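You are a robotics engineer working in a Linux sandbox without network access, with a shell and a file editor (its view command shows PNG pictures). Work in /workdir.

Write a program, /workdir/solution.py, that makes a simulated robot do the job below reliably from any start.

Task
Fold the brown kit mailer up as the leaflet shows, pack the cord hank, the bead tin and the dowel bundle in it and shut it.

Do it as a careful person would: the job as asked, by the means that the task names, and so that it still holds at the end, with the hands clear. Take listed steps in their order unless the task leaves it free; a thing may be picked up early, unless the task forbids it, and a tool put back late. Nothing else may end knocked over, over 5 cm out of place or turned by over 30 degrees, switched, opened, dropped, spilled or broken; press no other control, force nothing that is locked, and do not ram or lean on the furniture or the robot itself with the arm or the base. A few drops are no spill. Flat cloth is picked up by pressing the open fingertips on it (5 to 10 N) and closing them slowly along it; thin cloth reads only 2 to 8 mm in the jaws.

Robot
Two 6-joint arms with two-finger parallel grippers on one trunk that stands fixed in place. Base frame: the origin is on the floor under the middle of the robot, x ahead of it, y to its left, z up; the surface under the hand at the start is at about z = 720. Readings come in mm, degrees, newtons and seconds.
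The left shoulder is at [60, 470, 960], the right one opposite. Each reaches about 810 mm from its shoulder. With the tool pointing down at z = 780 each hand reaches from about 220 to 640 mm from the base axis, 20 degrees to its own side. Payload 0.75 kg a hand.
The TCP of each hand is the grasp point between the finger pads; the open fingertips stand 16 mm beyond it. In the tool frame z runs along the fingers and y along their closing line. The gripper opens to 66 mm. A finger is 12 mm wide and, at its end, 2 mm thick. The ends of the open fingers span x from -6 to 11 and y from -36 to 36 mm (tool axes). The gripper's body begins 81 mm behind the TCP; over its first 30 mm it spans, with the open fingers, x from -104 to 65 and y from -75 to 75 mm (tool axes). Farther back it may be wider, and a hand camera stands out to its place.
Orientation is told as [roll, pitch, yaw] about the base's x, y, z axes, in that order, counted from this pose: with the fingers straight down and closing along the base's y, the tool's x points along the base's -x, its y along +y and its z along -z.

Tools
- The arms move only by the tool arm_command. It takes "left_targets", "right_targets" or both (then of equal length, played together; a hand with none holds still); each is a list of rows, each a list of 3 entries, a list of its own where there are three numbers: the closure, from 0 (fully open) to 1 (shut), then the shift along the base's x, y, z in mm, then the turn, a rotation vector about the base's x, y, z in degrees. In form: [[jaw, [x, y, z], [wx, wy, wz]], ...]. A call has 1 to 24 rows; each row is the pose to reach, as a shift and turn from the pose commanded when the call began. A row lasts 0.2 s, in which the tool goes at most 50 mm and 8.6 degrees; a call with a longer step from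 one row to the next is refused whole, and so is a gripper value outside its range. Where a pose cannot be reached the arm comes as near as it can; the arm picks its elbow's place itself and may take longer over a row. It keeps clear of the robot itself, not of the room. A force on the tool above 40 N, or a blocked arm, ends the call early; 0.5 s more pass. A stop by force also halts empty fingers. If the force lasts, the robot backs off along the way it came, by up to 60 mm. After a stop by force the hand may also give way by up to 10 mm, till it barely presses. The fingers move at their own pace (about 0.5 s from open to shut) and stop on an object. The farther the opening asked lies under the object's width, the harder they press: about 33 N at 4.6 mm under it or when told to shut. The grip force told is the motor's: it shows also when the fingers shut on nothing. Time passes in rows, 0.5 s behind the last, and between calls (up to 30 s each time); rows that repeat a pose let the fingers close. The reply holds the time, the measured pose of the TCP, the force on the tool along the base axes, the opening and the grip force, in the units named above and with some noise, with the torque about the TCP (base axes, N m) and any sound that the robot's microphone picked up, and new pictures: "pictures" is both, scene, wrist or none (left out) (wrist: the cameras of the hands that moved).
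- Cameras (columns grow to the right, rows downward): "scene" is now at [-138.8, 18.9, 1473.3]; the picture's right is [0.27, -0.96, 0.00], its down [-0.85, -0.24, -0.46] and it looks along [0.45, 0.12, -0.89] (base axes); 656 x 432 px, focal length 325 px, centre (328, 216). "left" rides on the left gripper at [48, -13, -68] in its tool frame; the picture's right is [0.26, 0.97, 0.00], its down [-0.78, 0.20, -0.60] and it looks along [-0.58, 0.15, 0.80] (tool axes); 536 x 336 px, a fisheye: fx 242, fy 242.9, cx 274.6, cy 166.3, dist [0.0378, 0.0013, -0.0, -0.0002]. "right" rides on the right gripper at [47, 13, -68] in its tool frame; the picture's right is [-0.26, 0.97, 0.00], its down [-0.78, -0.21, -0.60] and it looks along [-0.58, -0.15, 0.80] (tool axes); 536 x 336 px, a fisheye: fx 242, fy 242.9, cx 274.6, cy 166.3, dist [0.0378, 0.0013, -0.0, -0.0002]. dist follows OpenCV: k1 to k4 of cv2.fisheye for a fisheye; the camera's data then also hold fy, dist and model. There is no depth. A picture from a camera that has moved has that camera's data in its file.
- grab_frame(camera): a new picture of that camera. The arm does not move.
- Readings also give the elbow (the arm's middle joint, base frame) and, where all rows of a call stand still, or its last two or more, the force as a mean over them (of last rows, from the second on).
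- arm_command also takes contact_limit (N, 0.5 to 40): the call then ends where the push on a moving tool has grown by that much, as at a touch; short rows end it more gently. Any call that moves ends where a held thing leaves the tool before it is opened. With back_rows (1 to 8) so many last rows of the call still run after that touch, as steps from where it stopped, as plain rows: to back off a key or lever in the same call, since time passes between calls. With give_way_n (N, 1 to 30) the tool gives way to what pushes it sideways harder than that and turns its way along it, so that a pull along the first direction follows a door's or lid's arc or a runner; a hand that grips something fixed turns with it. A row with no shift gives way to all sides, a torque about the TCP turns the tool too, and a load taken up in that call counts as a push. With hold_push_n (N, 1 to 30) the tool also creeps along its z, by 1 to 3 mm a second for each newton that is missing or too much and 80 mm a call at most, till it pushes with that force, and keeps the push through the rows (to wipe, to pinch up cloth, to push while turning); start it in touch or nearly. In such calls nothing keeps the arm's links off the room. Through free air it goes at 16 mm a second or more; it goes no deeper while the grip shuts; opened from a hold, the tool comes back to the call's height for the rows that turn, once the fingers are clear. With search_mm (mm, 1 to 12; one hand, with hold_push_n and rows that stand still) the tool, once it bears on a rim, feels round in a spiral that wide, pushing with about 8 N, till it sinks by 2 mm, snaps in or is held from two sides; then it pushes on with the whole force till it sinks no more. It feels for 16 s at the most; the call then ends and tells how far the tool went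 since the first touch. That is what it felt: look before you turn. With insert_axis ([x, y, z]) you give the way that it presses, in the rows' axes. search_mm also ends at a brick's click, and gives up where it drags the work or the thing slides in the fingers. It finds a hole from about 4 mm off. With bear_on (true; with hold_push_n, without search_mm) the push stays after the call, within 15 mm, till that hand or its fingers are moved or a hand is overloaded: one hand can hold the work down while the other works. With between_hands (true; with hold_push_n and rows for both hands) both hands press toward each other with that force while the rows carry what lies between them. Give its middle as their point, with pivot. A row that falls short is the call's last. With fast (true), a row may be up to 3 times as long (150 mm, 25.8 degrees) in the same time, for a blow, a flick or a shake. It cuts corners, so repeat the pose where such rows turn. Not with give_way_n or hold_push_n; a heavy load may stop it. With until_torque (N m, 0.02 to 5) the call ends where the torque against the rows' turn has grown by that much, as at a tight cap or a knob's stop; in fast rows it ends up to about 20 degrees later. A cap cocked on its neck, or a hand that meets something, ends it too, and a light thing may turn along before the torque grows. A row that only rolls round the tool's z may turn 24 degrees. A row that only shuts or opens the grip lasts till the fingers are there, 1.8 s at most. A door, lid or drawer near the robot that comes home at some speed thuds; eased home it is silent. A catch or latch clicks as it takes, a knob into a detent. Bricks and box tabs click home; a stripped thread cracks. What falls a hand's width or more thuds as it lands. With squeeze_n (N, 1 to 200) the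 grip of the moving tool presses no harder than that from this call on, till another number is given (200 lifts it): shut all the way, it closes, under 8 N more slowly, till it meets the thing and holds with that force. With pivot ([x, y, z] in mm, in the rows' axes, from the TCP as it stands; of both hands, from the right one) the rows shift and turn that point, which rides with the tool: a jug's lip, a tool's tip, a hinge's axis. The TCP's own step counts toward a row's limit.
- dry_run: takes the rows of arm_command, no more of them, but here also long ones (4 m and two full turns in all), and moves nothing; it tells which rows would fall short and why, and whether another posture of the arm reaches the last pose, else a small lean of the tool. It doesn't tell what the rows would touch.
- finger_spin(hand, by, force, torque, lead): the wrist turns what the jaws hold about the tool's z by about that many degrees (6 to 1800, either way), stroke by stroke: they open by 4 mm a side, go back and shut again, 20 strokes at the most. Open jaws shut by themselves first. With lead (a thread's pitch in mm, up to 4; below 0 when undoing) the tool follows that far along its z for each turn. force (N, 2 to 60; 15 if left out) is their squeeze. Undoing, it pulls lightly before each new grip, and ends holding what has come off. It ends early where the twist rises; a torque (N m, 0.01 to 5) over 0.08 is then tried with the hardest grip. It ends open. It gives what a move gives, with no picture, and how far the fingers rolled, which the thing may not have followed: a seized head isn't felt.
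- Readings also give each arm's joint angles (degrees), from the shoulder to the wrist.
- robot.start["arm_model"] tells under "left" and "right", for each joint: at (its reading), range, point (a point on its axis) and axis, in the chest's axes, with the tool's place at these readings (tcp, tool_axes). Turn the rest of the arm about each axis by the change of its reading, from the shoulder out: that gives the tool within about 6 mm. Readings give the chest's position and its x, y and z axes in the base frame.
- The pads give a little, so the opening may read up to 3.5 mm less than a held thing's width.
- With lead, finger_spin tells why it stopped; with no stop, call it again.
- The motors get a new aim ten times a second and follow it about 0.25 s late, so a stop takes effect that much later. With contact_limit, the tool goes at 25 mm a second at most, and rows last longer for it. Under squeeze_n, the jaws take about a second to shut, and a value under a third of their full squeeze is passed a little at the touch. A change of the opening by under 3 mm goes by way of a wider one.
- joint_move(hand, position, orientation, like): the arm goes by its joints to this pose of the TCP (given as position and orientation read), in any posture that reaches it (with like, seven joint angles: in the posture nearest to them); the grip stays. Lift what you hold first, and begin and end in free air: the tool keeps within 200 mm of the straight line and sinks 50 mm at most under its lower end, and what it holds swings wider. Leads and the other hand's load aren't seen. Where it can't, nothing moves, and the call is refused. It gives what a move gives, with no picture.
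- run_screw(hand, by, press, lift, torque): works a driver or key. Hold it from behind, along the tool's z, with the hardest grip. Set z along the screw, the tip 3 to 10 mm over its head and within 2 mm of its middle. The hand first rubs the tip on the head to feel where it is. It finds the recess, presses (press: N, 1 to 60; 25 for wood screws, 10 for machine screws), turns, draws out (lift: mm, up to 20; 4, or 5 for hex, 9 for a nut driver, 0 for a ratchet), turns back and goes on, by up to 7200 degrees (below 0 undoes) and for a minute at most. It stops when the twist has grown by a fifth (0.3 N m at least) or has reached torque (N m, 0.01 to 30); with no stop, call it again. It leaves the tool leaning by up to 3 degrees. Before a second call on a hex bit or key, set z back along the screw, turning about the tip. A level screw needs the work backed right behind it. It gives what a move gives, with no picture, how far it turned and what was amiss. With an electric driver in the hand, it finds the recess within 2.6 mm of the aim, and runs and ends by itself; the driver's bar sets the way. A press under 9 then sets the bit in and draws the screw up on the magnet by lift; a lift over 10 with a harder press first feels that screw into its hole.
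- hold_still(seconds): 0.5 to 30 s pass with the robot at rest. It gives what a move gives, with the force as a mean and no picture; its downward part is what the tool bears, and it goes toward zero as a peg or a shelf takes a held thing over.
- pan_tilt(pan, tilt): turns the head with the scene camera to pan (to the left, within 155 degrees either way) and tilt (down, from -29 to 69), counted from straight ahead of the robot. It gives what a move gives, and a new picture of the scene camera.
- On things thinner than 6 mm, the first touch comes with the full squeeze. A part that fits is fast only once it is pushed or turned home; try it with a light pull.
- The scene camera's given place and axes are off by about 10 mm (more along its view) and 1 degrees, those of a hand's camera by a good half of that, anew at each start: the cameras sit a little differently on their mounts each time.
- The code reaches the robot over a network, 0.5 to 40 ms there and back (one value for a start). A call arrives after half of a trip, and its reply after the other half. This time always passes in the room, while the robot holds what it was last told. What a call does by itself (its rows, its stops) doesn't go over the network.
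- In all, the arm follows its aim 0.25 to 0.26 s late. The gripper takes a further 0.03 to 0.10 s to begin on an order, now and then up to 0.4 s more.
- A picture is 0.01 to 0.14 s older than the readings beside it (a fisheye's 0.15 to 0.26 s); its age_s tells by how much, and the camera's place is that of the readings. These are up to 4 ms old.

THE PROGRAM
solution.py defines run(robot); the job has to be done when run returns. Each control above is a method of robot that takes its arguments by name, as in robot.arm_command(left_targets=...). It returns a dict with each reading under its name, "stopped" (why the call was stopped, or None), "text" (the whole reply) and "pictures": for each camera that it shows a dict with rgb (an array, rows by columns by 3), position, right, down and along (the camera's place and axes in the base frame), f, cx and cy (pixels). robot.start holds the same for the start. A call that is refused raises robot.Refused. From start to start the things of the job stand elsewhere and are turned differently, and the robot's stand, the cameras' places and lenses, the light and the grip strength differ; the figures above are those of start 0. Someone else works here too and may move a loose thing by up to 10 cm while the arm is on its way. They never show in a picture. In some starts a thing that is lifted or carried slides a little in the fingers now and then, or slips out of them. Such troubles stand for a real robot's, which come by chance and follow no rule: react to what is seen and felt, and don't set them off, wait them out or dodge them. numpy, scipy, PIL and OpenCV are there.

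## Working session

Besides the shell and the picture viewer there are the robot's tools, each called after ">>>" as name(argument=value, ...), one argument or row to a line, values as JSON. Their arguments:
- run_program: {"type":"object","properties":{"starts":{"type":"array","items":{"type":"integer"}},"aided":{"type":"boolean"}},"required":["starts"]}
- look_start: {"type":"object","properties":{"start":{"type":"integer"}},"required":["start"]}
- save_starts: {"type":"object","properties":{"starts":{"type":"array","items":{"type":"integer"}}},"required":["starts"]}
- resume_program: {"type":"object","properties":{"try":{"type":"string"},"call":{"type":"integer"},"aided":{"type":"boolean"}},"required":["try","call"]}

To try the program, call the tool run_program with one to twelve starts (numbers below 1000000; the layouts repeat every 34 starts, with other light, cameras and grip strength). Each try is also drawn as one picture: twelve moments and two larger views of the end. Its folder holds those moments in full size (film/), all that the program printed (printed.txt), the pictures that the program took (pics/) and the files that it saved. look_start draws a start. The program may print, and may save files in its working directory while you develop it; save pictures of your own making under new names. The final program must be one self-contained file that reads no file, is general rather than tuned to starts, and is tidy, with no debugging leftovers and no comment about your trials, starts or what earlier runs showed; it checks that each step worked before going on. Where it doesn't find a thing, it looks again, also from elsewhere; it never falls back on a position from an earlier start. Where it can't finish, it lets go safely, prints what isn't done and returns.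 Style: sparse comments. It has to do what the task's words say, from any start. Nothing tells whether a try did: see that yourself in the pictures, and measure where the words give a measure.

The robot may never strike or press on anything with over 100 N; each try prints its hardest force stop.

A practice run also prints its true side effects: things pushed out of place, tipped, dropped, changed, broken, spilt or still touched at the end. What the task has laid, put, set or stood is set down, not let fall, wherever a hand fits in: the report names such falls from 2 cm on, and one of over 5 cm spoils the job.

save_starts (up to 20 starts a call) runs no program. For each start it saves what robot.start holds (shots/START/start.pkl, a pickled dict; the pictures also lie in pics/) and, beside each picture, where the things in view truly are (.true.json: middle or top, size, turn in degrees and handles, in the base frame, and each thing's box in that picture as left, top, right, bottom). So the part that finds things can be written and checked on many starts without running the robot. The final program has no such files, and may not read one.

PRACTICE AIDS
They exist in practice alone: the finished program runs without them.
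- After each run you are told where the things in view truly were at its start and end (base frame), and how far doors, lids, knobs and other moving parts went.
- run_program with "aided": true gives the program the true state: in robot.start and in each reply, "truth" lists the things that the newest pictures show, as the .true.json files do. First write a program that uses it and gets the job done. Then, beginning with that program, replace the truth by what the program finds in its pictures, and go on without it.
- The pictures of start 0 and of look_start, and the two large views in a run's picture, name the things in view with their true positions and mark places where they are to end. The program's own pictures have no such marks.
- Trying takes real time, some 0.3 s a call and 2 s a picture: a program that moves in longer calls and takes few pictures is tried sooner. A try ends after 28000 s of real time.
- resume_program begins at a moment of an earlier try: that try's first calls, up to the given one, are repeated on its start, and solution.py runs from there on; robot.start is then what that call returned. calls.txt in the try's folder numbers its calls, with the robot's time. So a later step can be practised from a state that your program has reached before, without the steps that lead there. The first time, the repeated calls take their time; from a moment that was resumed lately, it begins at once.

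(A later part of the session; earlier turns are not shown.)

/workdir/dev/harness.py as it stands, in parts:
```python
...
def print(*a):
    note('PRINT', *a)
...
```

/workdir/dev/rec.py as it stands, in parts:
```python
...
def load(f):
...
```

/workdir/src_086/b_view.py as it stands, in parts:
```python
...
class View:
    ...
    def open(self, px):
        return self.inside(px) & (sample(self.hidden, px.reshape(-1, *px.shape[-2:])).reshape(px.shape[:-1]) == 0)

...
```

```bash
cd /workdir && cat src/d_bench.py && cat src/a_geom.py
```

```text
# ---------------------------------------------------------------- getting about

OUT = vec(0, 1, 0)
DECK, TRUNK = (168., 880.), 132.  # the robot itself: front edge and top of its deck, front of its trunk


def attitude(side, lean=0., pitch=0., roll=0.):
    """Tool axes in the box frame. lean: fingers toward the box's middle; pitch: fingers toward the lid."""
    return rx(-side * lean) @ ry(-pitch) @ rz(-side * roll) @ DOWN


def shifted(way, by, jaw=None):
    return Way(way.p + by, way.R, way.jaw if jaw is None else jaw)


class Bench:
    """The two hands, what is known of the mailer and the things, and ways to move among them."""

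    def __init__(self, robot):
        self.robot, self.hands = robot, Hands(robot)
        self.box, self.angles, self.places = None, dict.fromkeys(PANELS, 0.), {}
        self.seen, self.fixed = dict(self.angles), {}
        self.far, self.scene_pose, self.pin, self.latched = 600., None, None, set()

    def pose(self, hand, at, lean=0., pitch=0., roll=0., jaw=0., push=(0, 0, 0), finger=None):
        """A waypoint from box coordinates whose y counts toward that hand's side.
        finger: a direction; the fingertip that lies that way goes to the place, not the point between them."""
        flip = vec(1, SIDE[hand], 1)
        at, R = flip * at, attitude(SIDE[hand], lean, pitch, roll)
        if finger is not None:
            at = at - R[:, 1] * np.sign(R[:, 1] @ (flip * finger)) * jaw / 2
        return Way(self.box(at), self.box.R @ R, jaw, self.box.R @ (flip * push))

    def tip(self, hand, finger=None):
        """Where the hand is, in the terms of pose."""
        arm, flip = self.hands[hand], vec(1, SIDE[hand], 1)
        p, R = arm.pose()
        if finger is not None:
            p = p + R[:, 1] * np.sign(R[:, 1] @ self.box.R @ (flip * finger)) * arm.jaw / 2
        return self.box.local(p) * flip

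    def station(self, hand):
        return self.pose(hand, (-75, 143, 177), 35, 0, 30, 66)

    def obstacles(self, hand, *others):
        ways = [self.hands[OTHER[hand]].here(), *others]
        return cKDTree(np.vstack([card_points(self.box, self.angles)] + [hand_points(w) for w in ways]))

    def room(self, ways, obstacles, floor=0., load=None):
        """How near the hand comes to the obstacles, the robot, the floor and what stands behind the work."""
        points = np.vstack([hand_points(w, load) for w in ways])
        x, z = points[:, 0], points[:, 2]
        robot = np.minimum(np.hypot(np.maximum(x - DECK[0], 0), np.maximum(z - DECK[1], 0)), x - TRUNK) - 8
        return min(obstacles.query(points, distance_upper_bound=30)[0].min(), robot.min(), 30,
                   z.min() - TABLE - floor, (self.far + 15 + .7 * (z - TABLE) - x).min())

    def route(self, hand, goal, others):
        arm = self.hands[hand]
        if arm.margin(goal.p, goal.R) < 0:
            raise OutOfReach("a place is out of the %s hand's reach" % hand)
        here, obstacles = arm.here(), self.obstacles(hand, *others)
        load = SIZES.get(self.hands.carrying) if arm.jaw < 1 else None

        def room(ways):
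            return self.room(ways, obstacles, 15, load)

        def raised(way, by):
            return shifted(way, by * unit(UP - way.R[:, 2]), way.jaw)

        aside = Way(*self.pose(hand, (-30, 250, 170), 15)[:2], goal.jaw)
        wanted, best = min(16, room([here]) - 1, room([goal]) - 1), (-np.inf, None)
        for vias in ([], [raised(here, 50)], [raised(goal, 50)], [raised(here, 70), raised(goal, 70)],
                     [raised(here, 50), aside._replace(R=here.R), aside._replace(R=goal.R), raised(goal, 50)],
                     [raised(here, 70), aside, raised(goal, 70)]):
            if all(arm.margin(w.p, w.R) > 1 for w in vias):
                path = arm.sweep(vias + [goal])
                best = max(best, (room(path), path), key=lambda option: option[0])
                if best[0] >= wanted:
                    break
        return best[1]

    def travel(self, goals, **options):
        paths = {h: self.route(h, w, [v for k, v in goals.items() if k != h]) for h, w in goals.items()}
        n = max(map(len, paths.values()))
        self.hands.move({h: p + p[-1:] * (n - len(p)) for h, p in paths.items()}, step=48, swing=8.4, free=.3, **options)

    def hold(self, hand, at, lean, pitch=0., roll=0., force=15., high=32., also=None):
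        """Pins the card to the table with the shut fingertips. also: where the other hand goes meanwhile."""
        def over(z, push=0.):
            return self.pose(hand, (*at, z), lean, pitch, roll, push=(0, 0, -push))
        self.travel({hand: over(high), **({OTHER[hand]: also} if also else {})})
        self.hands.go(hand, over(10), free=.6)
        self.hands.go(hand, over(3), over(3, force), step=4)
        self.pin = hand, self.hands[hand].pose()[0]

    def press_card(self, goal, force=7.):
        """Sets both hands on the card, at spots that they can still reach with the mailer at the goal."""
        hands, spots = self.hands, {}
        choices = [(0, 165), (30, 135)] + ([(85, 112), (170, 105)] if self.angles['back'] < 10 else [])
        for h in SIDE:
            def ease(spot):
                ways = [Way(box(spot[0], spot[1] * SIDE[h], 3), box.R @ DOWN, 0) for box in (self.box, goal)]
                return min(min(hands[h].margin(w.p, w.R), (w.p[0] - 255) / 2, 8) for w in ways) + spot[1] / 100
            spots[h] = max(choices, key=ease)

        def over(h, z, force=0.):
            return self.pose(h, (*spots[h], z), push=-force * UP)

        self.travel({h: over(h, 45) for h in SIDE})
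        hands.move({h: [over(h, 14)] for h in SIDE}, free=.6)
        hands.move({h: [over(h, 4), over(h, 4, 4)] for h in SIDE}, step=4)
        for _ in range(2):
            hands.move({h: [over(h, self.tip(h)[2], force)] for h in SIDE})

    def leave_card(self):
        ends = {h: Way(*self.hands[h].pose(), 0) for h in SIDE}
        self.hands.move({h: [w._replace(push=self.hands[h].push), w, shifted(w, 30 * UP)] for h, w in ends.items()}, step=12)

    def follow(self):
        """The pinning fingertips stick to the card, so they tell how far it has slid."""
        hand, was = self.pin
        self.pin = hand, self.hands[hand].pose()[0]
        self.box = Frame(*(self.box.origin + self.pin[1] - was)[:2], self.box.yaw)

    def unpin(self, by=(0, 20, 30)):
        (hand, _), self.pin = self.pin, None
        self.lift(hand, by)

    def lift(self, hand, by, jaw=None):
        way = shifted(self.hands[hand].here(), 0)
        self.hands.go(hand, way, shifted(way, self.box.R @ (vec(1, SIDE[hand], 1) * by), jaw), step=20)

    def withdraw(self):
        """Lets go of everything and draws the hands back along their fingers, the pinning hand last."""
        order = sorted(SIDE, key=lambda hand: bool(self.pin) and self.pin[0] == hand)
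        self.hands.carrying = self.pin = None
        for hand in order:
            arm = self.hands[hand]
            way = Way(*arm.pose(), min(66, arm.gap + 22) if arm.gap > 1.5 else 0)
            for back in (70 * unit(.4 * UP - way.R[:, 2]), 50 * UP + 20 * self.box.R[:, 0], 20 * UP):
                try:
                    self.hands.go(hand, way, way, shifted(way, back), step=20, squeeze_n=33)
                    break
                except Trouble:
                    way = Way(*arm.pose(), way.jaw)

    # ------------------------------------------------------------ looking

    def look_down(self):
        view = self.hands.look('scene')
        view.p, view.R = self.scene_pose
        return view.prepare(self.hands)

    def views(self, goals):
        self.travel(goals, rest=1, pictures='wrist')
        return [View(self.hands.reply['pictures'][h], self.hands[h]).prepare(self.hands) for h in goals]

    def observe(self, *changed):
        """Finds the mailer anew, and the angles of the panels that may have changed."""
        for higher, needed in ((0, .62), (45, .58), (0, .5)):
            views = self.views({h: shifted(self.station(h), higher * UP) for h in SIDE}) + [self.look_down()]
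            self.box, self.angles = self.fit(views, changed)
            if self.share > needed:
                return views
        raise Trouble('the mailer is not to be made out')

    def fit(self, views, changed):
        guesses = [self.angles, self.seen] if surprise(self.seen, self.angles) > .6 else [self.angles]
        if self.angles['lid'] > 80:
            guesses += [dict(self.angles, lid=lid, tuck=177 - lid) for lid in (78, 66)]
        shape = find_shape(views, self.box, guesses, changed)
        self.share, self.seen = shape.share, dict(shape.angles, **self.fixed)
        return shape.box, dict(self.seen)

    def find_blank(self):
        self.hands.move({h: [Way(vec(330, 330 * SIDE[h], 950), DOWN, 66)] for h in SIDE}, free=.6)
        for pan, tilt in ((0, 58), (15, 64), (-15, 52), (0, 68)):
            view = View(self.hands.take(self.robot.pan_tilt(pan=pan, tilt=tilt))['pictures']['scene'])
            score, self.box, _ = search_blank(view, (330, 0), 280, np.arange(-60, 61, 3))
            if score > .4:
                return view
        raise Trouble('the flat mailer is not to be seen')

    def calibrate(self):
        """The blank serves as the pattern for setting both arms and all cameras in one frame."""
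        scene, views, matches = self.find_blank(), {h: [] for h in SIDE}, []
        for at, *angles in (((0, 130, 150), 30, -10, 0), ((-10, 125, 90), 50, 0, 0), ((40, 130, 120), 15, 0, 90),
                            ((100, 120, 130), 20, 10, 120), ((10, 170, 70), 25, 20, 70), ((-20, 110, 110), 10, -15, 30),
                            ((-30, 143, 177), 35, 0, 30)):
            goals = {}
            for h in SIDE:
                for out in range(0, 200, 15):
                    tip, R = self.pose(h, at, *angles)[:2]
                    way = Way(tip + out * unit(vec(-.3, SIDE[h], 0)), R, 66)
                    way.p[0] += max(0, DECK[0] + 15 - hand_points(way)[:, 0].min())
                    if self.hands[h].margin(way.p, R) > 6:
                        goals[h] = way
                        break
            try:
                seen = self.views(goals) if goals else ()
            except Trouble:
                continue
            for view in seen:
                views[view.arm.name].append(view)
                matches.append((view, match_blank(view, self.box)))
        matches = [m for m in matches if m[1]]
        if min(sum(view.arm.name == h for view, _ in matches) for h in SIDE) < 3:
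            raise Trouble("the hands' cameras do not make out the blank")
        seen, fingers = self.box, [match_fingers(views[h]) for h in SIDE]
        self.box, misses = solve_calibration(self.hands, seen, matches, fingers)
        if np.sort(misses)[-2] > 4:
            raise Trouble('the pictures of the blank do not agree')
        self.press_card(self.box)
        touches = [(h, self.hands[h].q) for h in SIDE]
        self.leave_card()
        self.box = solve_calibration(self.hands, seen, matches, fingers, touches)[0]
        back = self.box.R @ seen.R.T
        self.scene_pose = fit_camera(scene, self.box, (self.box.origin + back @ (scene.p - seen.origin), back @ scene.R), (5, 3, 3))[0]
        self.far = max(580, self.box(np.c_[OUTLINE, OUTLINE[:, 0] * 0])[:, 0].max())
"""Folds a roll-end mailer, packs three things in it and shuts it. Lengths in mm, angles in degrees."""
import re
from collections import namedtuple
from contextlib import suppress

import cv2
import numpy as np
from scipy.optimize import least_squares
from scipy.spatial import cKDTree
from scipy.spatial.transform import Rotation

SIDE = {'left': 1, 'right': -1}
OTHER = {'left': 'right', 'right': 'left'}
DOWN = np.diag([-1., 1., -1.])
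UP = np.array([0., 0., 1.])
TABLE = 720.
CARD = 2.8


class Trouble(Exception):
    pass


class OutOfReach(Trouble):
    pass


# ---------------------------------------------------------------- geometry

def vec(*a):
    return np.array(a, float)


def unit(v):
    v = np.asarray(v, float)
    return v / np.linalg.norm(v, axis=-1, keepdims=True)


def turn(w):
    return cv2.Rodrigues(np.radians(np.asarray(w, float)))[0]


def turn_of(R):
    return Rotation.from_matrix(R).as_rotvec(degrees=True)


def rx(a):
    return turn([a, 0, 0])


def ry(a):
    return turn([0, a, 0])


def rz(a):
    return turn([0, 0, a])


def sin(a):
    return np.sin(np.radians(a))


def cos(a):
    return np.cos(np.radians(a))


def atan2(y, x):
    return np.degrees(np.arctan2(y, x))


def wrap(a, period=360):
    return (a + period / 2) % period - period / 2


# ---------------------------------------------------------------- arms

JOINT_LOW = vec(-175, -104, 2, -175, 8, -175)
JOINT_HIGH = vec(175, 70, 178, 175, 126, 175)
STIFFNESS = vec(1., 4.6, 4., .9, 3., .2)  # N m per degree
TIP = vec(3.5, 0, 15.6)

# A waypoint: the point between the fingertips, the tool's axes, the opening and a force to exert there.
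Way = namedtuple('Way', 'p R jaw push', defaults=(None, np.zeros(3)))


def shoulder(hand):
    return vec(60, 470 * SIDE[hand], 960)


def forward(hand, q):
    s = SIDE[hand]
    R = rz(-s * q[0]) @ ry(q[1])
    p = shoulder(hand) + R @ vec(60, 0, 300)
    R = R @ ry(q[2])
    p = p + 300 * R[:, 2]
    R = R @ rz(-s * q[3]) @ ry(q[4]) @ rz(-s * q[5])
    return p + 200 * R[:, 2], R


def inverse(hand, p, R):
    s = SIDE[hand]
    w = p - 200 * R[:, 2] - shoulder(hand)
    upper, flat, d = np.hypot(60, 300), np.hypot(w[0], w[1]), np.linalg.norm(w)
    heading, rise = atan2(w[1], w[0]), atan2(flat, w[2])
    q1 = rise - np.degrees(np.arccos(min(1, (upper ** 2 + d * d - 9e4) / (2 * upper * d)))) - 11.31
    fore = rise + np.degrees(np.arccos(min(1, (9e4 + d * d - upper ** 2) / (600 * d))))
    M = (rz(heading) @ ry(fore)).T @ R
    return vec(-s * heading, q1, fore - q1, -s * atan2(M[1, 2], M[0, 2]),
               np.degrees(np.arccos(np.clip(M[2, 2], -1, 1))), -s * atan2(M[2, 1], -M[2, 0]))


def slack(q):
    """How far the joints sag under the arm's weight, and how far friction holds them back."""
    elbow = sin(q[1] + q[2])
    load = .6 * sin(q[1] + 11) + .4 * elbow
    return vec(0, 1.55 * load, .15 + .23 * elbow, 0, 0, 0), vec(.12, .24 + .78 * load, .28 + .13 * elbow, .17, .16, .2)


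def read_pose(reply, hand):
    R = Rotation.from_euler('xyz', reply[hand + '_orientation'], degrees=True).as_matrix() @ DOWN
    return np.array(reply[hand + '_position'], float), R


def camera_pose(picture):
    axes = np.array([picture['right'], picture['down'], picture['along']], float).T
    return np.array(picture['position'], float), Rotation.from_matrix(axes).as_matrix()


def subdivide(last, waypoints, step, swing):
    """Rows of waypoints, one for each hand, no longer than step and swing."""
    rows = []
    for points in waypoints:
        points = [b._replace(jaw=a.jaw) if b.jaw is None else b for a, b in zip(last, points)]
        legs = [(a, b, turn_of(b.R @ a.R.T)) for a, b in zip(last, points)]
        n = int(np.ceil(max(max(np.linalg.norm(b.p - a.p) / step, np.linalg.norm(w) / swing, 1) for a, b, w in legs) - 1e-3))
        rows += [[Way(a.p + (b.p - a.p) * f, turn(w * f) @ a.R, a.jaw + (b.jaw - a.jaw) * f, a.push + (b.push - a.push) * f)
                  for a, b, w in legs] for f in np.arange(1, n + 1) / n]
        last = points
    return rows


class Arm:
    """One arm in true coordinates: undoes the joints' offsets, sag and friction."""

    def __init__(self, name, reply):
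        self.name, self.side = name, SIDE[name]
        self.offset, self.mount = np.zeros(6), np.zeros(6)
        self.take(reply)
        self.start_afresh()
        self.jaw = self.gap
        (p, R), (camera_p, camera_R) = read_pose(reply, name), camera_pose(reply['pictures'][name])
        self.seat = R.T @ (camera_p - p), R.T @ camera_R

    def take(self, reply):
        self.q = inverse(self.name, *read_pose(reply, self.name))
        self.gap = float(reply[self.name + '_finger_gap'])
        self.force = np.array(reply.get(self.name + '_mean force', reply[self.name + '_contact_force']), float)

    def at_ease(self):
        """The command that holds the arm where it is."""
        return forward(self.name, self.q - slack(self.q)[0])

    def start_afresh(self):
        self.sent, self.aim, self.strained = self.at_ease(), self.q.copy(), self.q.copy()
        self.lead, self.drift, self.push = np.zeros(6), np.zeros(3), np.zeros(3)

    def pose(self, q=None):
        """The point between the fingertips and the tool's axes."""
        p, R = forward(self.name, (self.q if q is None else q) + self.offset)
        return p + R @ TIP, R

    def joints(self, tip, R):
        return inverse(self.name, tip - R @ TIP, R) - self.offset

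    def margin(self, tip, R):
        q = self.joints(tip, R)
        return min((q - JOINT_LOW).min(), (JOINT_HIGH - q).min())

    def jacobian(self, q):
        tip = self.pose(q)[0]
        return np.array([self.pose(q + step)[0] - tip for step in np.eye(6) * .01]) * 100

    def command(self, q, push):
        strained = q + (np.degrees(self.jacobian(q) @ push / 1000) / STIFFNESS if push.any() else 0)
        self.lead = np.clip(self.lead + (strained - self.strained) / .12, -1, 1)
        self.aim, self.strained, self.push = q, strained, push
        sag, friction = slack(q)
        p, R = forward(self.name, strained - sag + friction * self.lead)
        return p + self.drift, R

    def miss(self):
        return self.pose(self.aim)[0] - self.pose()[0]

    def here(self):
        return Way(*self.pose(self.aim), self.jaw, self.push)

    def sweep(self, ways):
        """Joint by joint from pose to pose, so that the wrist unwinds the way that its range allows."""
        stops, path = [self.aim] + [self.joints(w.p, w.R) for w in ways], []
        for a, b, way in zip(stops, stops[1:], ways):
            n = int((np.abs(b - a) / (5, 5, 5, 7.5, 7.5, 7.5)).max()) + 1
            path += [Way(*self.pose(a + (b - a) * f), way.jaw) for f in np.arange(1, n + 1) / n]
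        return path


class Hands:
    def __init__(self, robot):
        self.robot, self.reply, self.heard, self.carrying = robot, robot.start, '', None
        self.arms = {h: Arm(h, robot.start) for h in SIDE}

    def __getitem__(self, hand):
        return self.arms[hand]

    def take(self, reply):
        self.reply = reply
        self.heard += ' '.join(line for line in reply['text'].split('\n') if line.startswith('heard'))
        for arm in self.arms.values():
            arm.take(reply)
        return reply

    def move(self, paths, step=38., swing=7., rest=0, free=0., pictures='none', **options):
        """paths: hand -> waypoints, as many for each hand. free: nothing is touched; this share of the miss is learnt."""
        arms = [self[h] for h in paths]
        dense = subdivide([a.here() for a in arms], zip(*paths.values()), step, swing)
        dense += [dense[-1]] * rest
        for i, arm in enumerate(arms):
            if min(arm.margin(*points[i][:2]) for points in dense) < min(0, arm.margin(*arm.here()[:2]) - 1):
                raise OutOfReach("a place is out of the %s hand's reach" % arm.name)
        rows = [[Way(*a.command(a.joints(w.p, w.R), w.push), w.jaw) for a, w in zip(arms, points)] for points in dense]
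        self.send(arms, subdivide([Way(*a.sent, a.jaw) for a in arms], rows, 49.5, 8.5), pictures, options)
        for arm in arms if free else ():
            arm.drift = arm.drift + free * np.clip(arm.miss(), -5, 5)

    def send(self, arms, rows, pictures, options):
        while rows:
            size = int(np.ceil(len(rows) / np.ceil(len(rows) / 24)))
            part = list(zip(*rows[:size]))
            targets = {a.name + '_targets': [[float(np.clip(1 - jaw / 66, 0, 1)), (p - a.sent[0]).tolist(),
                                              turn_of(R @ a.sent[1].T).tolist()] for p, R, jaw, _ in mine]
                       for a, mine in zip(arms, part)}
            reply = self.take(self.robot.arm_command(**targets, pictures='none' if rows[size:] else pictures, **options))
            for arm, mine in zip(arms, part):
                arm.sent, arm.jaw = mine[-1][:2], mine[-1][2]
            stop = reply['stopped'] or ''
            if 'left the tool' in stop and not self.carrying:
                # A flap slid off the fingers. The stop has eased both hands, so both take up their aims again.
                idle = [a for a in self.arms.values() if a not in arms]
                rows = rows[int(re.search(r'row (\d+)', stop)[1]):] or rows[-1:]
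                rows, arms = [row + [Way(*a.sent, a.jaw) for a in idle] for row in rows], arms + idle
                for arm in arms:
                    arm.sent = arm.at_ease()
                rows = subdivide([Way(*a.sent, w.jaw) for a, w in zip(arms, rows[0])], rows, 49.5, 8.5)
            elif stop or 'out of reach' in reply['text']:
                for arm in self.arms.values() if stop else arms:
                    arm.start_afresh()
                raise Trouble(stop or 'an arm fell short')
            else:
                rows = rows[size:]

    def go(self, hand, *waypoints, **options):
        self.move({hand: waypoints}, **options)

    def reach(self, hand, *waypoints):
        """Through free air, and on till the hand has come to rest on its aim."""
        self.go(hand, *waypoints, step=25, free=.7)
        arm = self[hand]
        for _ in range(2):
            if np.linalg.norm(arm.miss()) > 2.5:
                arm.strained = arm.joints(arm.pose()[0], arm.here().R)
                self.go(hand, arm.here(), free=.4)

    def wait(self, seconds):
        self.take(self.robot.hold_still(seconds=seconds))

    def look(self, camera):
        return View(self.robot.grab_frame(camera=camera)['pictures'][camera], self.arms.get(camera))
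```

```bash
cd /workdir && cat mk.py && ls runs | tail -30 && cat tmp/ed.py
```

```text
#!/usr/bin/env python3
"mk.py final | mk.py [see=bi] [last=7] [exp=x1] [from=063:120]"
import sys,glob,base64,pickle,py_compile
s=''.join(open(f).read() for f in sorted(glob.glob('/workdir/src/*.py')))
if sys.argv[1:]!=['final']:
    o=dict(a.split('=') for a in sys.argv[1:]); r=None
    for one in o['from'].split(',') if 'from' in o else []:
        run,call=one.split(':'); d=sorted(glob.glob('/workdir/runs/%s*'%run),key=len)[0]; cps=pickle.load(open(d+'/cps.pkl','rb'))
        if int(call) not in cps: sys.exit('checkpoints: %s'%sorted(cps))
        r=(r or [])+[(int(call),base64.b64encode(cps[int(call)]).decode())]
    s+=open('/workdir/dev/harness.py').read()+'RESUME=%r\nSEEING=%r\nLAST=%s\nCALLS=%s\n'%(r,o.get('see',''),o.get('last',9),o.get('calls',700))
    if 'exp' in o: s+=open('/workdir/dev/%s.py'%o['exp']).read()
open('/workdir/solution.py','w').write(s); py_compile.compile('/workdir/solution.py',doraise=True)
083_start26
083_start27
083_start28
083_start29
083_start31
083_start33
084_start34
084_start35
084_start38
084_start41
084_start43
084_start45
084_start47
084_start48
084_start49
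084_start57
084_start64
084_start66
086_start190
086_start201
086_start203
086_start206
086_start207
086_start209
086_start210
086_start212
086_start214
086_start216
086_start43
086_start66
def sub(f,a,b,n=1):
    f='/workdir/'+(f if '/' in f else 'src/'+[x for x in __import__('os').listdir('/workdir/src') if x.startswith(f)][0])
    s=open(f).read(); assert s.count(a)==n,(f,a,s.count(a)); open(f,'w').write(s.replace(a,b))
def between(f,a,b,new):
    f='/workdir/'+(f if '/' in f else 'src/'+[x for x in __import__('os').listdir('/workdir/src') if x.startswith(f)][0])
    s=open(f).read(); i=s.index(a); j=s.index(b,i) if b else len(s); open(f,'w').write(s[:i]+new+s[j:])
```

```bash
cd /workdir && cat dev/lg.py | head -50; python3 dev/lg.py 086_start212 326 340 'Lid|Tk|B|F|ch'; ls runs/086_start212; ls runs/086_start212/pics | tail -80 | head -60
```

```text
#!/usr/bin/env python3
"lg.py run from to [angles regex]: call by call"
import sys,glob,pickle,re,numpy as np
np.set_printoptions(precision=1,suppress=True,linewidth=200)
src=open('/workdir/dev/harness.py').read(); exec(src[src.index('def panel_name'):src.index('def print')])
d=sorted(glob.glob('/workdir/runs/%s*'%sys.argv[1]),key=len)[0]; a,b=int(sys.argv[2]),int(sys.argv[3]); pat=sys.argv[4] if len(sys.argv)>4 else '.'
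for e in pickle.load(open(d+'/log.pkl','rb')):
    if not a<=e['n']<=b: continue
    s='%d %s'%(e['n'],'<'.join(w if i==0 or 1 else w for i,w in enumerate([w for w in e['where'] if not w.startswith(('reach','views','lift'))][:1])))
    for h,(p,aim,f,gap,moved) in e['tips'].items():
        if moved or e['k']=='hold_still': s+=' %s(%.0f %.0f %.1f)e(%.0f %.0f %.0f)f(%.0f %.0f %.0f)g%.0f'%(h[0].upper(),*p,*(p-aim),*f,gap)
    t=e['truth'].get('brown kit mailer')
    if t: s+=' box %d %d %d %d/%d'%(*t['centre'],t['yaw']+90,t['tilt'])
    for n,t in sorted(e['truth'].items()):
        k=short(panel_name(n)) if 'now' in t else ''.join(w[0] for w in n.split())
        if 'now' in t and re.fullmatch(pat,k) and abs(t['now'])>.6: s+=' %s=%.0f'%(k,t['now'])
        elif 'now' not in t and pat!='.' and re.fullmatch(pat,k): s+=' %s=%s'%(k,(*map(int,t['centre']),int(t['yaw']),int(t['tilt'])))
    print(s,*[x for x in e['ex'] if x])
326 take:1695 L(68 382 6.5)e(-1 0 1)f(-6 2 4)g66 box 399 -9 721 2/0 ch=(454, 370, 730, -153, 0)
327 take:1696 L(71 382 5.3)e(1 0 0)f(-5 2 4)g40 box 399 -9 721 2/0 ch=(454, 370, 730, -153, 0)
328 take:1699 L(69 383 45.2)e(-1 1 -2)f(1 -1 -7)g40 box 399 -9 721 2/0 ch=(452, 371, 770, -153, 1)
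329 travel:1011 L(-26 253 166.4)e(-4 279 69)f(6 -7 -3)g40 box 399 -9 721 2/0 F=86 ch=(362, 245, 889, 121, 18)
330 travel:1011 L(-25 -24 95.9)e(-2 2 -1)f(-4 10 3)g40 box 399 -9 721 2/0 B=86 F=86 ch=(375, -31, 819, 91, 28)
331 put:1708 L(-14 -24 79.2)e(-0 2 -2)f(-4 11 3)g40 box 399 -9 721 2/0 B=86 F=86 ch=(386, -30, 803, 91, 28)
332 put:1708 L(-13 -26 80.8)e(1 0 -0)f(-5 11 1)g40 box 399 -9 721 2/0 B=86 F=86 ch=(387, -32, 804, 91, 28)
333 put:1710 L(24 -27 17.7)e(-1 -1 1)f(-6 11 4)g40 box 399 -9 721 2/0 B=86 F=86 ch=(424, -32, 742, 91, 28)
334 put:1714 L(26 -29 18.0)e(-0 -3 1)f(-5 9 3)g48 box 399 -9 721 2/0 B=86 F=86 ch=(429, -31, 733, 91, 0)
335 put:1715 L(-12 -14 65.6)e(10 12 -31)f(16 -29 -19)g48 box 399 -9 721 2/0 B=86 F=86 ch=(429, -31, 733, 91, 0)
336 travel:1011 L(-20 -10 67.8)e(55 -153 -109)f(-4 12 1)g66 R(-77 -139 175.2)e(-2 4 -2)f(2 0 -1)g66 box 393 -8 721 1/0 B=86 F=86 ch=(423, -31, 733, 90, 0) stopped in row 2 (left hand): the force on the tool passed its limit at 40 N (the readings are from after the stop); the commanded pose is now the measured one
337 withdraw:1068 L(-44 -2 127.3)e(-2 -0 -7)f(5 -12 -4)g66 box 393 -8 721 1/0 B=86 F=86 ch=(423, -31, 733, 90, 0)
338 withdraw:1068 R(-77 -169 237.4)e(-1 -1 -1)f(1 1 -5)g66 box 393 -8 721 1/0 B=86 F=86 ch=(423, -31, 733, 90, 0)
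339 travel:1011 L(-76 144 169.8)e(-1 1 -7)f(6 -6 -3)g66 R(-77 -143 174.8)e(-2 -0 -2)f(0 -0 4)g66 box 393 -8 721 1/0 ch=(423, -31, 733, 90, 0)
340 look_down:1076 box 393 -8 721 1/0 ch=(423, -31, 733, 90, 0)
box_053.pkl
box_085.pkl
box_095.pkl
box_111.pkl
box_134.pkl
box_148.pkl
box_169.pkl
box_190.pkl
box_205.pkl
box_221.pkl
box_235.pkl
box_255.pkl
box_263.pkl
box_279.pkl
box_293.pkl
box_314.pkl
box_322.pkl
box_340.pkl
box_355.pkl
box_369.pkl
box_385.pkl
box_399.pkl
box_412.pkl
box_426.pkl
box_439.pkl
box_461.pkl
calls.txt
cps.pkl
film
film.png
log.pkl
out.txt
pics
printed.txt
solution.py
survey_020.pkl
thing_021.pkl
thing_032.pkl
thing_323.pkl
thing_340.pkl
thing_341.pkl
thing_355.pkl
thing_356.pkl
thing_369.pkl
332_right.json
332_right.png
333_scene.json
333_scene.png
354_left.json
354_left.png
354_right.json
354_right.png
355_scene.json
355_scene.png
362_left.json
362_left.png
362_right.json
362_right.png
363_scene.json
363_scene.png
364_left.json
364_left.png
377_left.json
377_left.png
377_right.json
377_right.png
380_left.json
380_left.png
380_right.json
380_right.png
381_scene.json
381_scene.png
382_left.json
382_left.png
395_left.json
395_left.png
395_right.json
395_right.png
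396_scene.json
396_scene.png
397_right.json
397_right.png
409_left.json
409_left.png
409_right.json
409_right.png
410_scene.json
410_scene.png
425_left.json
425_left.png
425_right.json
425_right.png
426_scene.json
426_scene.png
439_left.json
439_left.png
439_right.json
439_right.png
440_scene.json
440_scene.png
452_left.json
452_left.png
452_right.json
452_right.png
```

```bash
cd /workdir && python3 - <<'E'
import pickle,numpy as np
np.set_printoptions(precision=1,suppress=True,linewidth=200)
L=pickle.load(open('runs/086_start212/log.pkl','rb'))
for e in L:
    if 329<=e['n']<=337:
        print(e['n'],{k:v for k,v in e.items() if k not in('truth','where','n')})
E
sed -n 345,352p runs/086_start212/calls.txt | cut -c1-400
```

```text
329 {'k': 'arm_command', 'tips': {'left': (array([-26.5, 252.7, 166.4]), array([-22.8, -26.2,  96.9]), array([ 6.3, -6.7, -2.8]), 40.1, True), 'right': (array([ -74.3, -141.3,  176.5]), array([ -75.2, -142.2,  177. ]), array([-3.2, -1.9,  1.7]), 66.0, False)}, 'ex': [], 'clock': 813.5, 'box': array([400.4, -14.8,   1.4]), 'joints': {'left': {'q': array([ 44. ,   0.6, 125.4, -22.8,  34.9,  -0.2]), 'aim': array([ 65. ,  43.4,  72.7, -29.3,  45. , -10.7]), 'lead': array([-1.,  1., -1., -1., -1.,  1.]), 'push': array([0., 0., 0.]), 'drift': array([0.1, 0.2, 0.5]), 'moved': True, 'rows': 18}, 'right': {'q': array([ 33.7,   6.2, 119.5,  49.7,  42. , -24.5]), 'aim': array([ 33.5,   5.8, 120.1,  50.5,  41.8, -25.2]), 'lead': array([ 1.,  1., -1., -1.,  1.,  1.]), 'push': array([0., 0., 0.]), 'drift': array([ 0.5, -0.2,  3. ]), 'moved': False, 'rows': 0}}}
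330 {'k': 'arm_command', 'tips': {'left': (array([-24.8, -24.4,  95.9]), array([-22.8, -26.2,  96.9]), array([-4.5, 10.4,  2.8]), 40.1, True), 'right': (array([ -74.2, -141.2,  176.4]), array([ -75.2, -142.2,  177. ]), array([-1.7, -0.8,  0.1]), 66.0, False)}, 'ex': [], 'clock': 817.6, 'box': array([400.4, -14.8,   1.4]), 'joints': {'left': {'q': array([ 65.2,  43.3,  73.1, -29.5,  45.3, -10.4]), 'aim': array([ 65. ,  43.4,  72.7, -29.3,  45. , -10.7]), 'lead': array([-1.,  1., -1., -1., -1.,  1.]), 'push': array([0., 0., 0.]), 'drift': array([0.1, 0.2, 0.5]), 'moved': True, 'rows': 18}, 'right': {'q': array([ 33.7,   6.2, 119.5,  49.7,  42. , -24.5]), 'aim': array([ 33.5,   5.8, 120.1,  50.5,  41.8, -25.2]), 'lead': array([ 1.,  1., -1., -1.,  1.,  1.]), 'push': array([0., 0., 0.]), 'drift': array([ 0.5, -0.2,  3. ]), 'moved': False, 'rows': 0}}}
331 {'k': 'arm_command', 'tips': {'left': (array([-13.5, -24.1,  79.2]), array([-13.1, -26.2,  80.9]), array([-4.2, 11. ,  2.9]), 40.1, True), 'right': (array([ -74.2, -141.2,  176.4]), array([ -75.2, -142.2,  177. ]), array([-1.8, -0.8,  0.7]), 66.0, False)}, 'ex': [], 'clock': 818.3, 'box': array([400.4, -14.8,   1.4]), 'joints': {'left': {'q': array([ 64.1,  45.7,  72. , -29.9,  43.6, -10.3]), 'aim': array([ 64.1,  45.7,  71.6, -29.6,  43.5, -10.9]), 'lead': array([-1. ,  1. , -1. , -1. , -1. , -0.9]), 'push': array([0., 0., 0.]), 'drift': array([ 0.7, -0.4,  0.8]), 'moved': True, 'rows': 1}, 'right': {'q': array([ 33.7,   6.2, 119.5,  49.7,  42. , -24.5]), 'aim': array([ 33.5,   5.8, 120.1,  50.5,  41.8, -25.2]), 'lead': array([ 1.,  1., -1., -1.,  1.,  1.]), 'push': array([0., 0., 0.]), 'drift': array([ 0.5, -0.2,  3. ]), 'moved': False, 'rows': 0}}}
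332 {'k': 'arm_command', 'tips': {'left': (array([-12.6, -26. ,  80.8]), array([-13.1, -26.2,  80.9]), array([-4.7, 11.2,  1.4]), 40.1, True), 'right': (array([ -74.2, -141.2,  176.4]), array([ -75.2, -142.2,  177. ]), array([-1.8, -1.6,  0.7]), 66.0, False)}, 'ex': [], 'clock': 819.0, 'box': array([400.4, -14.8,   1.4]), 'joints': {'left': {'q': array([ 64.1,  45.9,  71.2, -29.6,  44. , -10.6]), 'aim': array([ 64.1,  45.7,  71.6, -29.6,  43.5, -10.9]), 'lead': array([-0.5,  1. , -1. ,  1. ,  1. , -1. ]), 'push': array([0., 0., 0.]), 'drift': array([ 1.1, -1.9,  2. ]), 'moved': True, 'rows': 1}, 'right': {'q': array([ 33.7,   6.2, 119.5,  49.7,  42. , -24.5]), 'aim': array([ 33.5,   5.8, 120.1,  50.5,  41.8, -25.2]), 'lead': array([ 1.,  1., -1., -1.,  1.,  1.]), 'push': array([0., 0., 0.]), 'drift': array([ 0.5, -0.2,  3. ]), 'moved': False, 'rows': 0}}}
333 {'k': 'arm_command', 'tips': {'left': (array([ 24.3, -26.8,  17.7]), array([ 25.8, -26.2,  16.9]), array([-5.9, 10.9,  3.9]), 40.1, True), 'right': (array([ -74.2, -142.1,  174.8]), array([ -75.2, -142.2,  177. ]), array([-0.9,  0.3, -0.2]), 66.0, False)}, 'ex': [], 'clock': 820.6, 'box': array([400.4, -14.8,   1.4]), 'joints': {'left': {'q': array([ 60.6,  56.1,  64.2, -30.2,  39.8, -12.3]), 'aim': array([ 60.3,  56.1,  64.6, -29.9,  39. , -12.8]), 'lead': array([-1. ,  1. , -1. , -0.5, -1. , -1. ]), 'push': array([0., 0., 0.]), 'drift': array([ 0.9, -2. ,  2.1]), 'moved': True, 'rows': 5}, 'right': {'q': array([ 33.6,   6.4, 119.5,  49.6,  42.1, -24.6]), 'aim': array([ 33.5,   5.8, 120.1,  50.5,  41.8, -25.2]), 'lead': array([ 1.,  1., -1., -1.,  1.,  1.]), 'push': array([0., 0., 0.]), 'drift': array([ 0.5, -0.2,  3. ]), 'moved': False, 'rows': 0}}}
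334 {'k': 'arm_command', 'tips': {'left': (array([ 25.7, -28.9,  18. ]), array([ 25.8, -26.2,  16.9]), array([-4.8,  9.1,  3.4]), 48.3, True), 'right': (array([ -74.2, -142. ,  174.8]), array([ -75.2, -142.2,  177. ]), array([-0.8, -0.2,  0.1]), 66.0, False)}, 'ex': [], 'clock': 821.7, 'box': array([400.4, -14.8,   1.4]), 'joints': {'left': {'q': array([ 60.5,  56.3,  64. , -30.1,  39.2, -12.8]), 'aim': array([ 60.3,  56.1,  64.6, -29.9,  39. , -12.8]), 'lead': array([-1. ,  1. , -1. , -0.5, -1. , -1. ]), 'push': array([0., 0., 0.]), 'drift': array([ 1.7, -1.6,  1.6]), 'moved': True, 'rows': 3}, 'right': {'q': array([ 33.6,   6.4, 119.5,  49.6,  42.1, -24.6]), 'aim': array([ 33.5,   5.8, 120.1,  50.5,  41.8, -25.2]), 'lead': array([ 1.,  1., -1., -1.,  1.,  1.]), 'push': array([0., 0., 0.]), 'drift': array([ 0.5, -0.2,  3. ]), 'moved': False, 'rows': 0}}}
335 {'k': 'arm_command', 'tips': {'left': (array([-12.3, -13.9,  65.6]), array([-22.8, -26.2,  96.9]), array([ 16.4, -29.1, -19.4]), 48.3, True), 'right': (array([ -77.8, -138.3,  175.7]), array([ -75.2, -142.2,  177. ]), array([-2.6,  0.4,  0.7]), 66.0, False)}, 'ex': [], 'clock': 823.0, 'box': array([400.4, -14.8,   1.4]), 'joints': {'left': {'q': array([ 63.7,  47. ,  71.6, -29.5,  45.4,  -9.8]), 'aim': array([ 65. ,  43.4,  72.7, -29.3,  45. , -10.7]), 'lead': array([ 1., -1.,  1.,  1.,  1.,  1.]), 'push': array([0., 0., 0.]), 'drift': array([ 1.7, -1.6,  1.6]), 'moved': True, 'rows': 4}, 'right': {'q': array([ 34.2,   6.4, 119.5,  49.9,  42.2, -24.6]), 'aim': array([ 33.5,   5.8, 120.1,  50.5,  41.8, -25.2]), 'lead': array([ 1.,  1., -1., -1.,  1.,  1.]), 'push': array([0., 0., 0.]), 'drift': array([ 0.5, -0.2,  3. ]), 'moved': False, 'rows': 0}}}
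336 {'k': 'arm_command', 'tips': {'left': (array([-20.4,  -9.6,  67.8]), array([-75., 143., 177.]), array([-3.9, 11.9,  0.9]), 66.0, True), 'right': (array([ -77.1, -139.4,  175.2]), array([ -75., -143.,  177.]), array([ 2.1,  0.3, -0.9]), 66.0, True)}, 'ex': ['stopped in row 2 (left hand): the force on the tool passed its limit at 40 N (the readings are from after the stop); the commanded pose is now the measured one'], 'clock': 823.9, 'box': array([400.4, -14.8,   1.4]), 'joints': {'left': {'q': array([ 63.7,  45.5,  73.6, -27.1,  45.2, -10.5]), 'aim': array([ 40. ,   7.3, 118.4,  43.7,  38.7, -21.7]), 'lead': array([-1., -1.,  1.,  1., -1., -1.]), 'push': array([0., 0., 0.]), 'drift': array([ 1.7, -1.6,  1.6]), 'moved': True, 'rows': 11}, 'right': {'q': array([ 34.1,   6.4, 119.5,  49.6,  42.1, -24.5]), 'aim': array([ 33.3,   5.8, 120.1,  50.5,  41.9, -25.4]), 'lead': array([-0.3,  0.9, -0.9, -0.9,  1. , -0.9]), 'push': array([0., 0., 0.]), 'drift': array([ 0.5, -0.2,  3. ]), 'moved': True, 'rows': 11}}}
337 {'k': 'arm_command', 'tips': {'left': (array([-43.5,  -1.8, 127.3]), array([-41.9,  -1.5, 133.9]), array([  4.8, -12.4,  -4.4]), 66.0, True), 'right': (array([ -77.1, -139.3,  175.2]), array([ -77.1, -139.4,  175.2]), array([ 1.4,  0.6, -0.3]), 66.0, False)}, 'ex': [], 'clock': 825.6, 'box': array([400.4, -14.8,   1.4]), 'joints': {'left': {'q': array([ 65.8,  37.2,  76.6, -25.7,  51.3, -11.8]), 'aim': array([ 65.5,  36.4,  76.8, -25.3,  51.1, -12. ]), 'lead': array([ 1., -1.,  1.,  1.,  1., -1.]), 'push': array([0., 0., 0.]), 'drift': array([0., 0., 0.]), 'moved': True, 'rows': 6}, 'right': {'q': array([ 34.1,   6.4, 119.6,  49.7,  42. , -24.6]), 'aim': array([ 34.1,   6.4, 119.5,  49.6,  42.1, -24.5]), 'lead': array([0., 0., 0., 0., 0., 0.]), 'push': array([0.,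 0., 0.]), 'drift': array([0., 0., 0.]), 'moved': False, 'rows': 0}}}
345 837.2 s arm_command
346 838.3 s arm_command
347 842.9 s arm_command
348 843.6 s arm_command
349 844.3 s arm_command
350 845.0 s arm_command
351 846.6 s arm_command
352 847.7 s arm_command
```

```bash
cd /workdir && cat dev/harness.py
```

```text
import pickle, base64, zlib, traceback, sys, time
np.set_printoptions(precision=1, suppress=True, linewidth=200)
def note(*a):
    with open('out.txt', 'a') as f: f.write(' '.join(map(str, a)) + '\n')
def panel_name(n):
    n = n.replace('brown kit mailer', '').strip()
    return n.replace('outer wall', 'outer').replace('wall top', 'top').replace('inner wall', 'inner').replace(' wall', '').replace(' flap', '').replace('lid wing', 'wing')
def short(n):
    return {'front':'F','back':'B','lid':'Lid','tuck':'Tk'}.get(n) or n.replace('left ','l').replace('right ','r').replace('front ear','FE').replace('back ear','BE').replace('outer','O').replace('top','T').replace('inner','I').replace('wing','W')
def print(*a):
    note('PRINT', *a)
class Spy:
    def __init__(s, robot):
        s._r, s.start, s.Refused, s.n, s.log, s.truth, s.J, s.clock = robot, robot.start, robot.Refused, 0, [], {}, None, 0
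        s.see(robot.start)
    def see(s, r):
        for t in r.get('truth') or []: s.truth[t['name']] = dict(t, call=s.n)
    def __getattr__(s, k):
        def call(**kw):
            r = getattr(s._r, k)(**kw); s.n += 1; s.see(r); s.clock = r.get('clock', s.clock)
            f, where = sys._getframe(1), []
            while f:
                if f.f_code.co_name not in ('send','move','go','call','run','<lambda>','<module>','<listcomp>','ensure','handle','wait','look','dev_run') and f.f_code.co_filename == sys._getframe(0).f_code.co_filename: where.append('%s:%d' % (f.f_code.co_name, f.f_lineno))
                f = f.f_back
            J, tips = s.J, {}
            if J and J.box and 'left_position' in r:
                for h in SIDE:
                    a = J.hands[h]; tips[h] = (J.box.local(a.pose(inverse(h, *read_pose(r, h)))[0]), J.box.local(a.pose(a.aim)[0]), np.array(r.get(h + '_mean force', r[h + '_contact_force'])) @ J.box.R, r[h + '_finger_gap'], h + '_targets' in kw)
            ex = [l for l in r['text'].split('\n') if not l.startswith(('left_','right_','chest','head','clock','right joints','left joints','stops so far','taken','picture'))]
            s.log.append(dict(n=s.n, k=k, where=where, tips=tips, ex=ex, truth={t['name']: t for t in r.get('truth') or []}, clock=s.clock, box=J.box.values() if J and J.box else None,
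                              joints={h: dict(q=inverse(h, *read_pose(r, h)), aim=a.aim.copy(), lead=a.lead.copy(), push=a.push.copy(), drift=a.drift.copy(), moved=h + '_targets' in kw, rows=len(kw.get(h + '_targets', ()))) for h, a in J.hands.arms.items()} if J and 'left_position' in r else None))
            if ex and any(ex): note('   !!', s.n, where[:3], ex)
            return r
        return call
def pack_view(v):
    d = {k: x for k, x in v.__dict__.items() if k not in ('rgb', 'red', 'brown', 'arm', 'data', 'tones', 'colours', 'hidden') and not k.startswith('_')}
    d['arm'] = dict(v.arm.__dict__) if v.arm else None
    d['data'] = dict(v.data, rgb=cv2.imencode('.png', np.asarray(v.data['rgb'], np.uint8))[1])
    return d
class Dev(Job):
    shift, stage = np.zeros(3), 0
    def true_box(s):
        t = s.robot.truth.get('brown kit mailer')
        return None if t is None else vec(t['centre'][0], t['centre'][1], t['yaw'] + 90) + s.shift
    def true_angles(s, since=6):
        return {panel_name(n): t['now'] for n, t in s.robot.truth.items() if 'now' in t and 'mailer' in n and t['call'] >= s.robot.n - since}
    def true_place(s, name):
        t = s.robot.truth.get(name)
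        return None if t is None else vec(t['centre'][0], t['centre'][1], t['yaw']) + s.shift
    def record(s, kind, views, **more):
        pickle.dump(dict(views=[pack_view(v) for v in views], truth=s.robot.truth, n=s.robot.n, shift=s.shift, box=s.box.values(), angles=dict(s.angles),
                         places={k: p.values() for k, p in s.places.items()}, hands={h: dict(s.hands[h].__dict__) for h in SIDE}, scene_pose=s.scene_pose, **more),
                    open('%s_%03d.pkl' % (kind, s.robot.n), 'wb'))
    def calibrate(s):
        Job.calibrate(s)
        s.shift = np.zeros(3)
        if s.true_box() is not None: s.shift = s.box.values() - s.true_box()
        note('calibrated', s.box.values(), 'shift', s.shift)
    def fit(s, views, changed):
        s.record('box', views, changed=changed)
        true = s.true_angles()
        t0 = time.process_time(); box, angles = Job.fit(s, views, changed); t0 = time.process_time() - t0
        err = box.values() - s.true_box() if s.robot.truth else np.zeros(3)
        note('%3d seen' % s.robot.n, np.round(box.values()), 'err %s' % err if np.abs(err * (1, 1, 2)).max() > 4 else '', 's%.2f' % s.share,
             ' '.join('%s=%.0f%s' % (short(k), a, '(%.0f)' % true[k] if k in true else '') for k, a in angles.items() if k in changed or abs(a - true.get(k, a)) > 9))
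        return box, angles
    def observe(s, *changed):
        views = Job.observe(s, *changed)
        s.checkpoint()
        if s.robot.n > CALLS: raise SystemExit('call cap')
        return views
    def search(s, names, views):
        views = Job.search(s, names, views); s.record('survey', views)
        note('%3d search' % s.robot.n, len(views), *['%s %.2f %s' % (n[:4], find_thing(views, n, *WORK_AREA)[0], np.round(s.places[n].values() - (0 if s.true_place(n) is None else s.true_place(n)))) for n in names])
        return views
    def locate(s, name, views):
        s.record('thing', views, name=name); Job.locate(s, name, views)
        note('%3d locate' % s.robot.n, name, np.round(s.places[name].values()), s.true_place(name))
    def checkpoint(s):
        s.robot.saved[s.robot.n] = zlib.compress(pickle.dumps(freeze({k: v for k, v in s.__dict__.items() if k not in ('robot', 'hands')}) | {'arms': {h: s.hands[h].__dict__ for h in SIDE}, 'TRUTH': s.robot.truth}))
        pickle.dump(s.robot.saved, open('cps.pkl', 'wb'))
def freeze(o):
    if isinstance(o, Frame): return ('FRAME', o.values())
    if isinstance(o, dict): return {k: freeze(v) for k, v in o.items()}
    if isinstance(o, tuple): return tuple(freeze(v) for v in o)
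    return o
def thaw(o):
    if isinstance(o, tuple) and len(o) == 2 and isinstance(o[0], str) and o[0] == 'FRAME': return Frame(*o[1])
    if isinstance(o, dict): return {k: thaw(v) for k, v in o.items()}
    if isinstance(o, tuple): return tuple(thaw(v) for v in o)
    return o
def run(robot):
    if RESUME: robot.start['pictures'] = {h: dict(position=[0,0,0], right=[1,0,0], down=[0,1,0], along=[0,0,1]) for h in SIDE}
    spy = Spy(robot); spy.saved = {}; J = spy.J = Dev(spy); t0 = time.time()
    if RESUME:
        spy.n, st = min([(n, pickle.loads(zlib.decompress(base64.b64decode(b)))) for n, b in RESUME], key=lambda c: sum(np.abs(c[1]['arms'][h]['q'] - J.hands[h].q).sum() for h in SIDE))
        for h in SIDE: J.hands[h].__dict__.update(st['arms'][h])
        spy.truth = dict(st.pop('TRUTH'), **spy.truth); del st['arms']; J.__dict__.update(thaw(st))
    try:
        if 'main' in globals(): main(J)
        else:
            for J.stage in range(J.stage, min(LAST + 1, len(Job.STEPS))):
                note('== %s  call %d clock %.0f real %.0f' % (Job.STEPS[J.stage][0], spy.n, spy.clock, time.time() - t0))
                Job.STEPS[J.stage][1](J)
                if J.stage == 0: J.stage = 1; J.checkpoint()
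            note('== END call %d clock %.0f real %.0f' % (spy.n, spy.clock, time.time() - t0))
    except (Trouble, SystemExit) as t: note('GAVE UP', t)
    except Exception: note('CRASH', ' / '.join(l.strip() for l in traceback.format_exc().split('\n')[-8:] if '~~' not in l))
    pickle.dump(spy.log, open('log.pkl', 'wb'))
```

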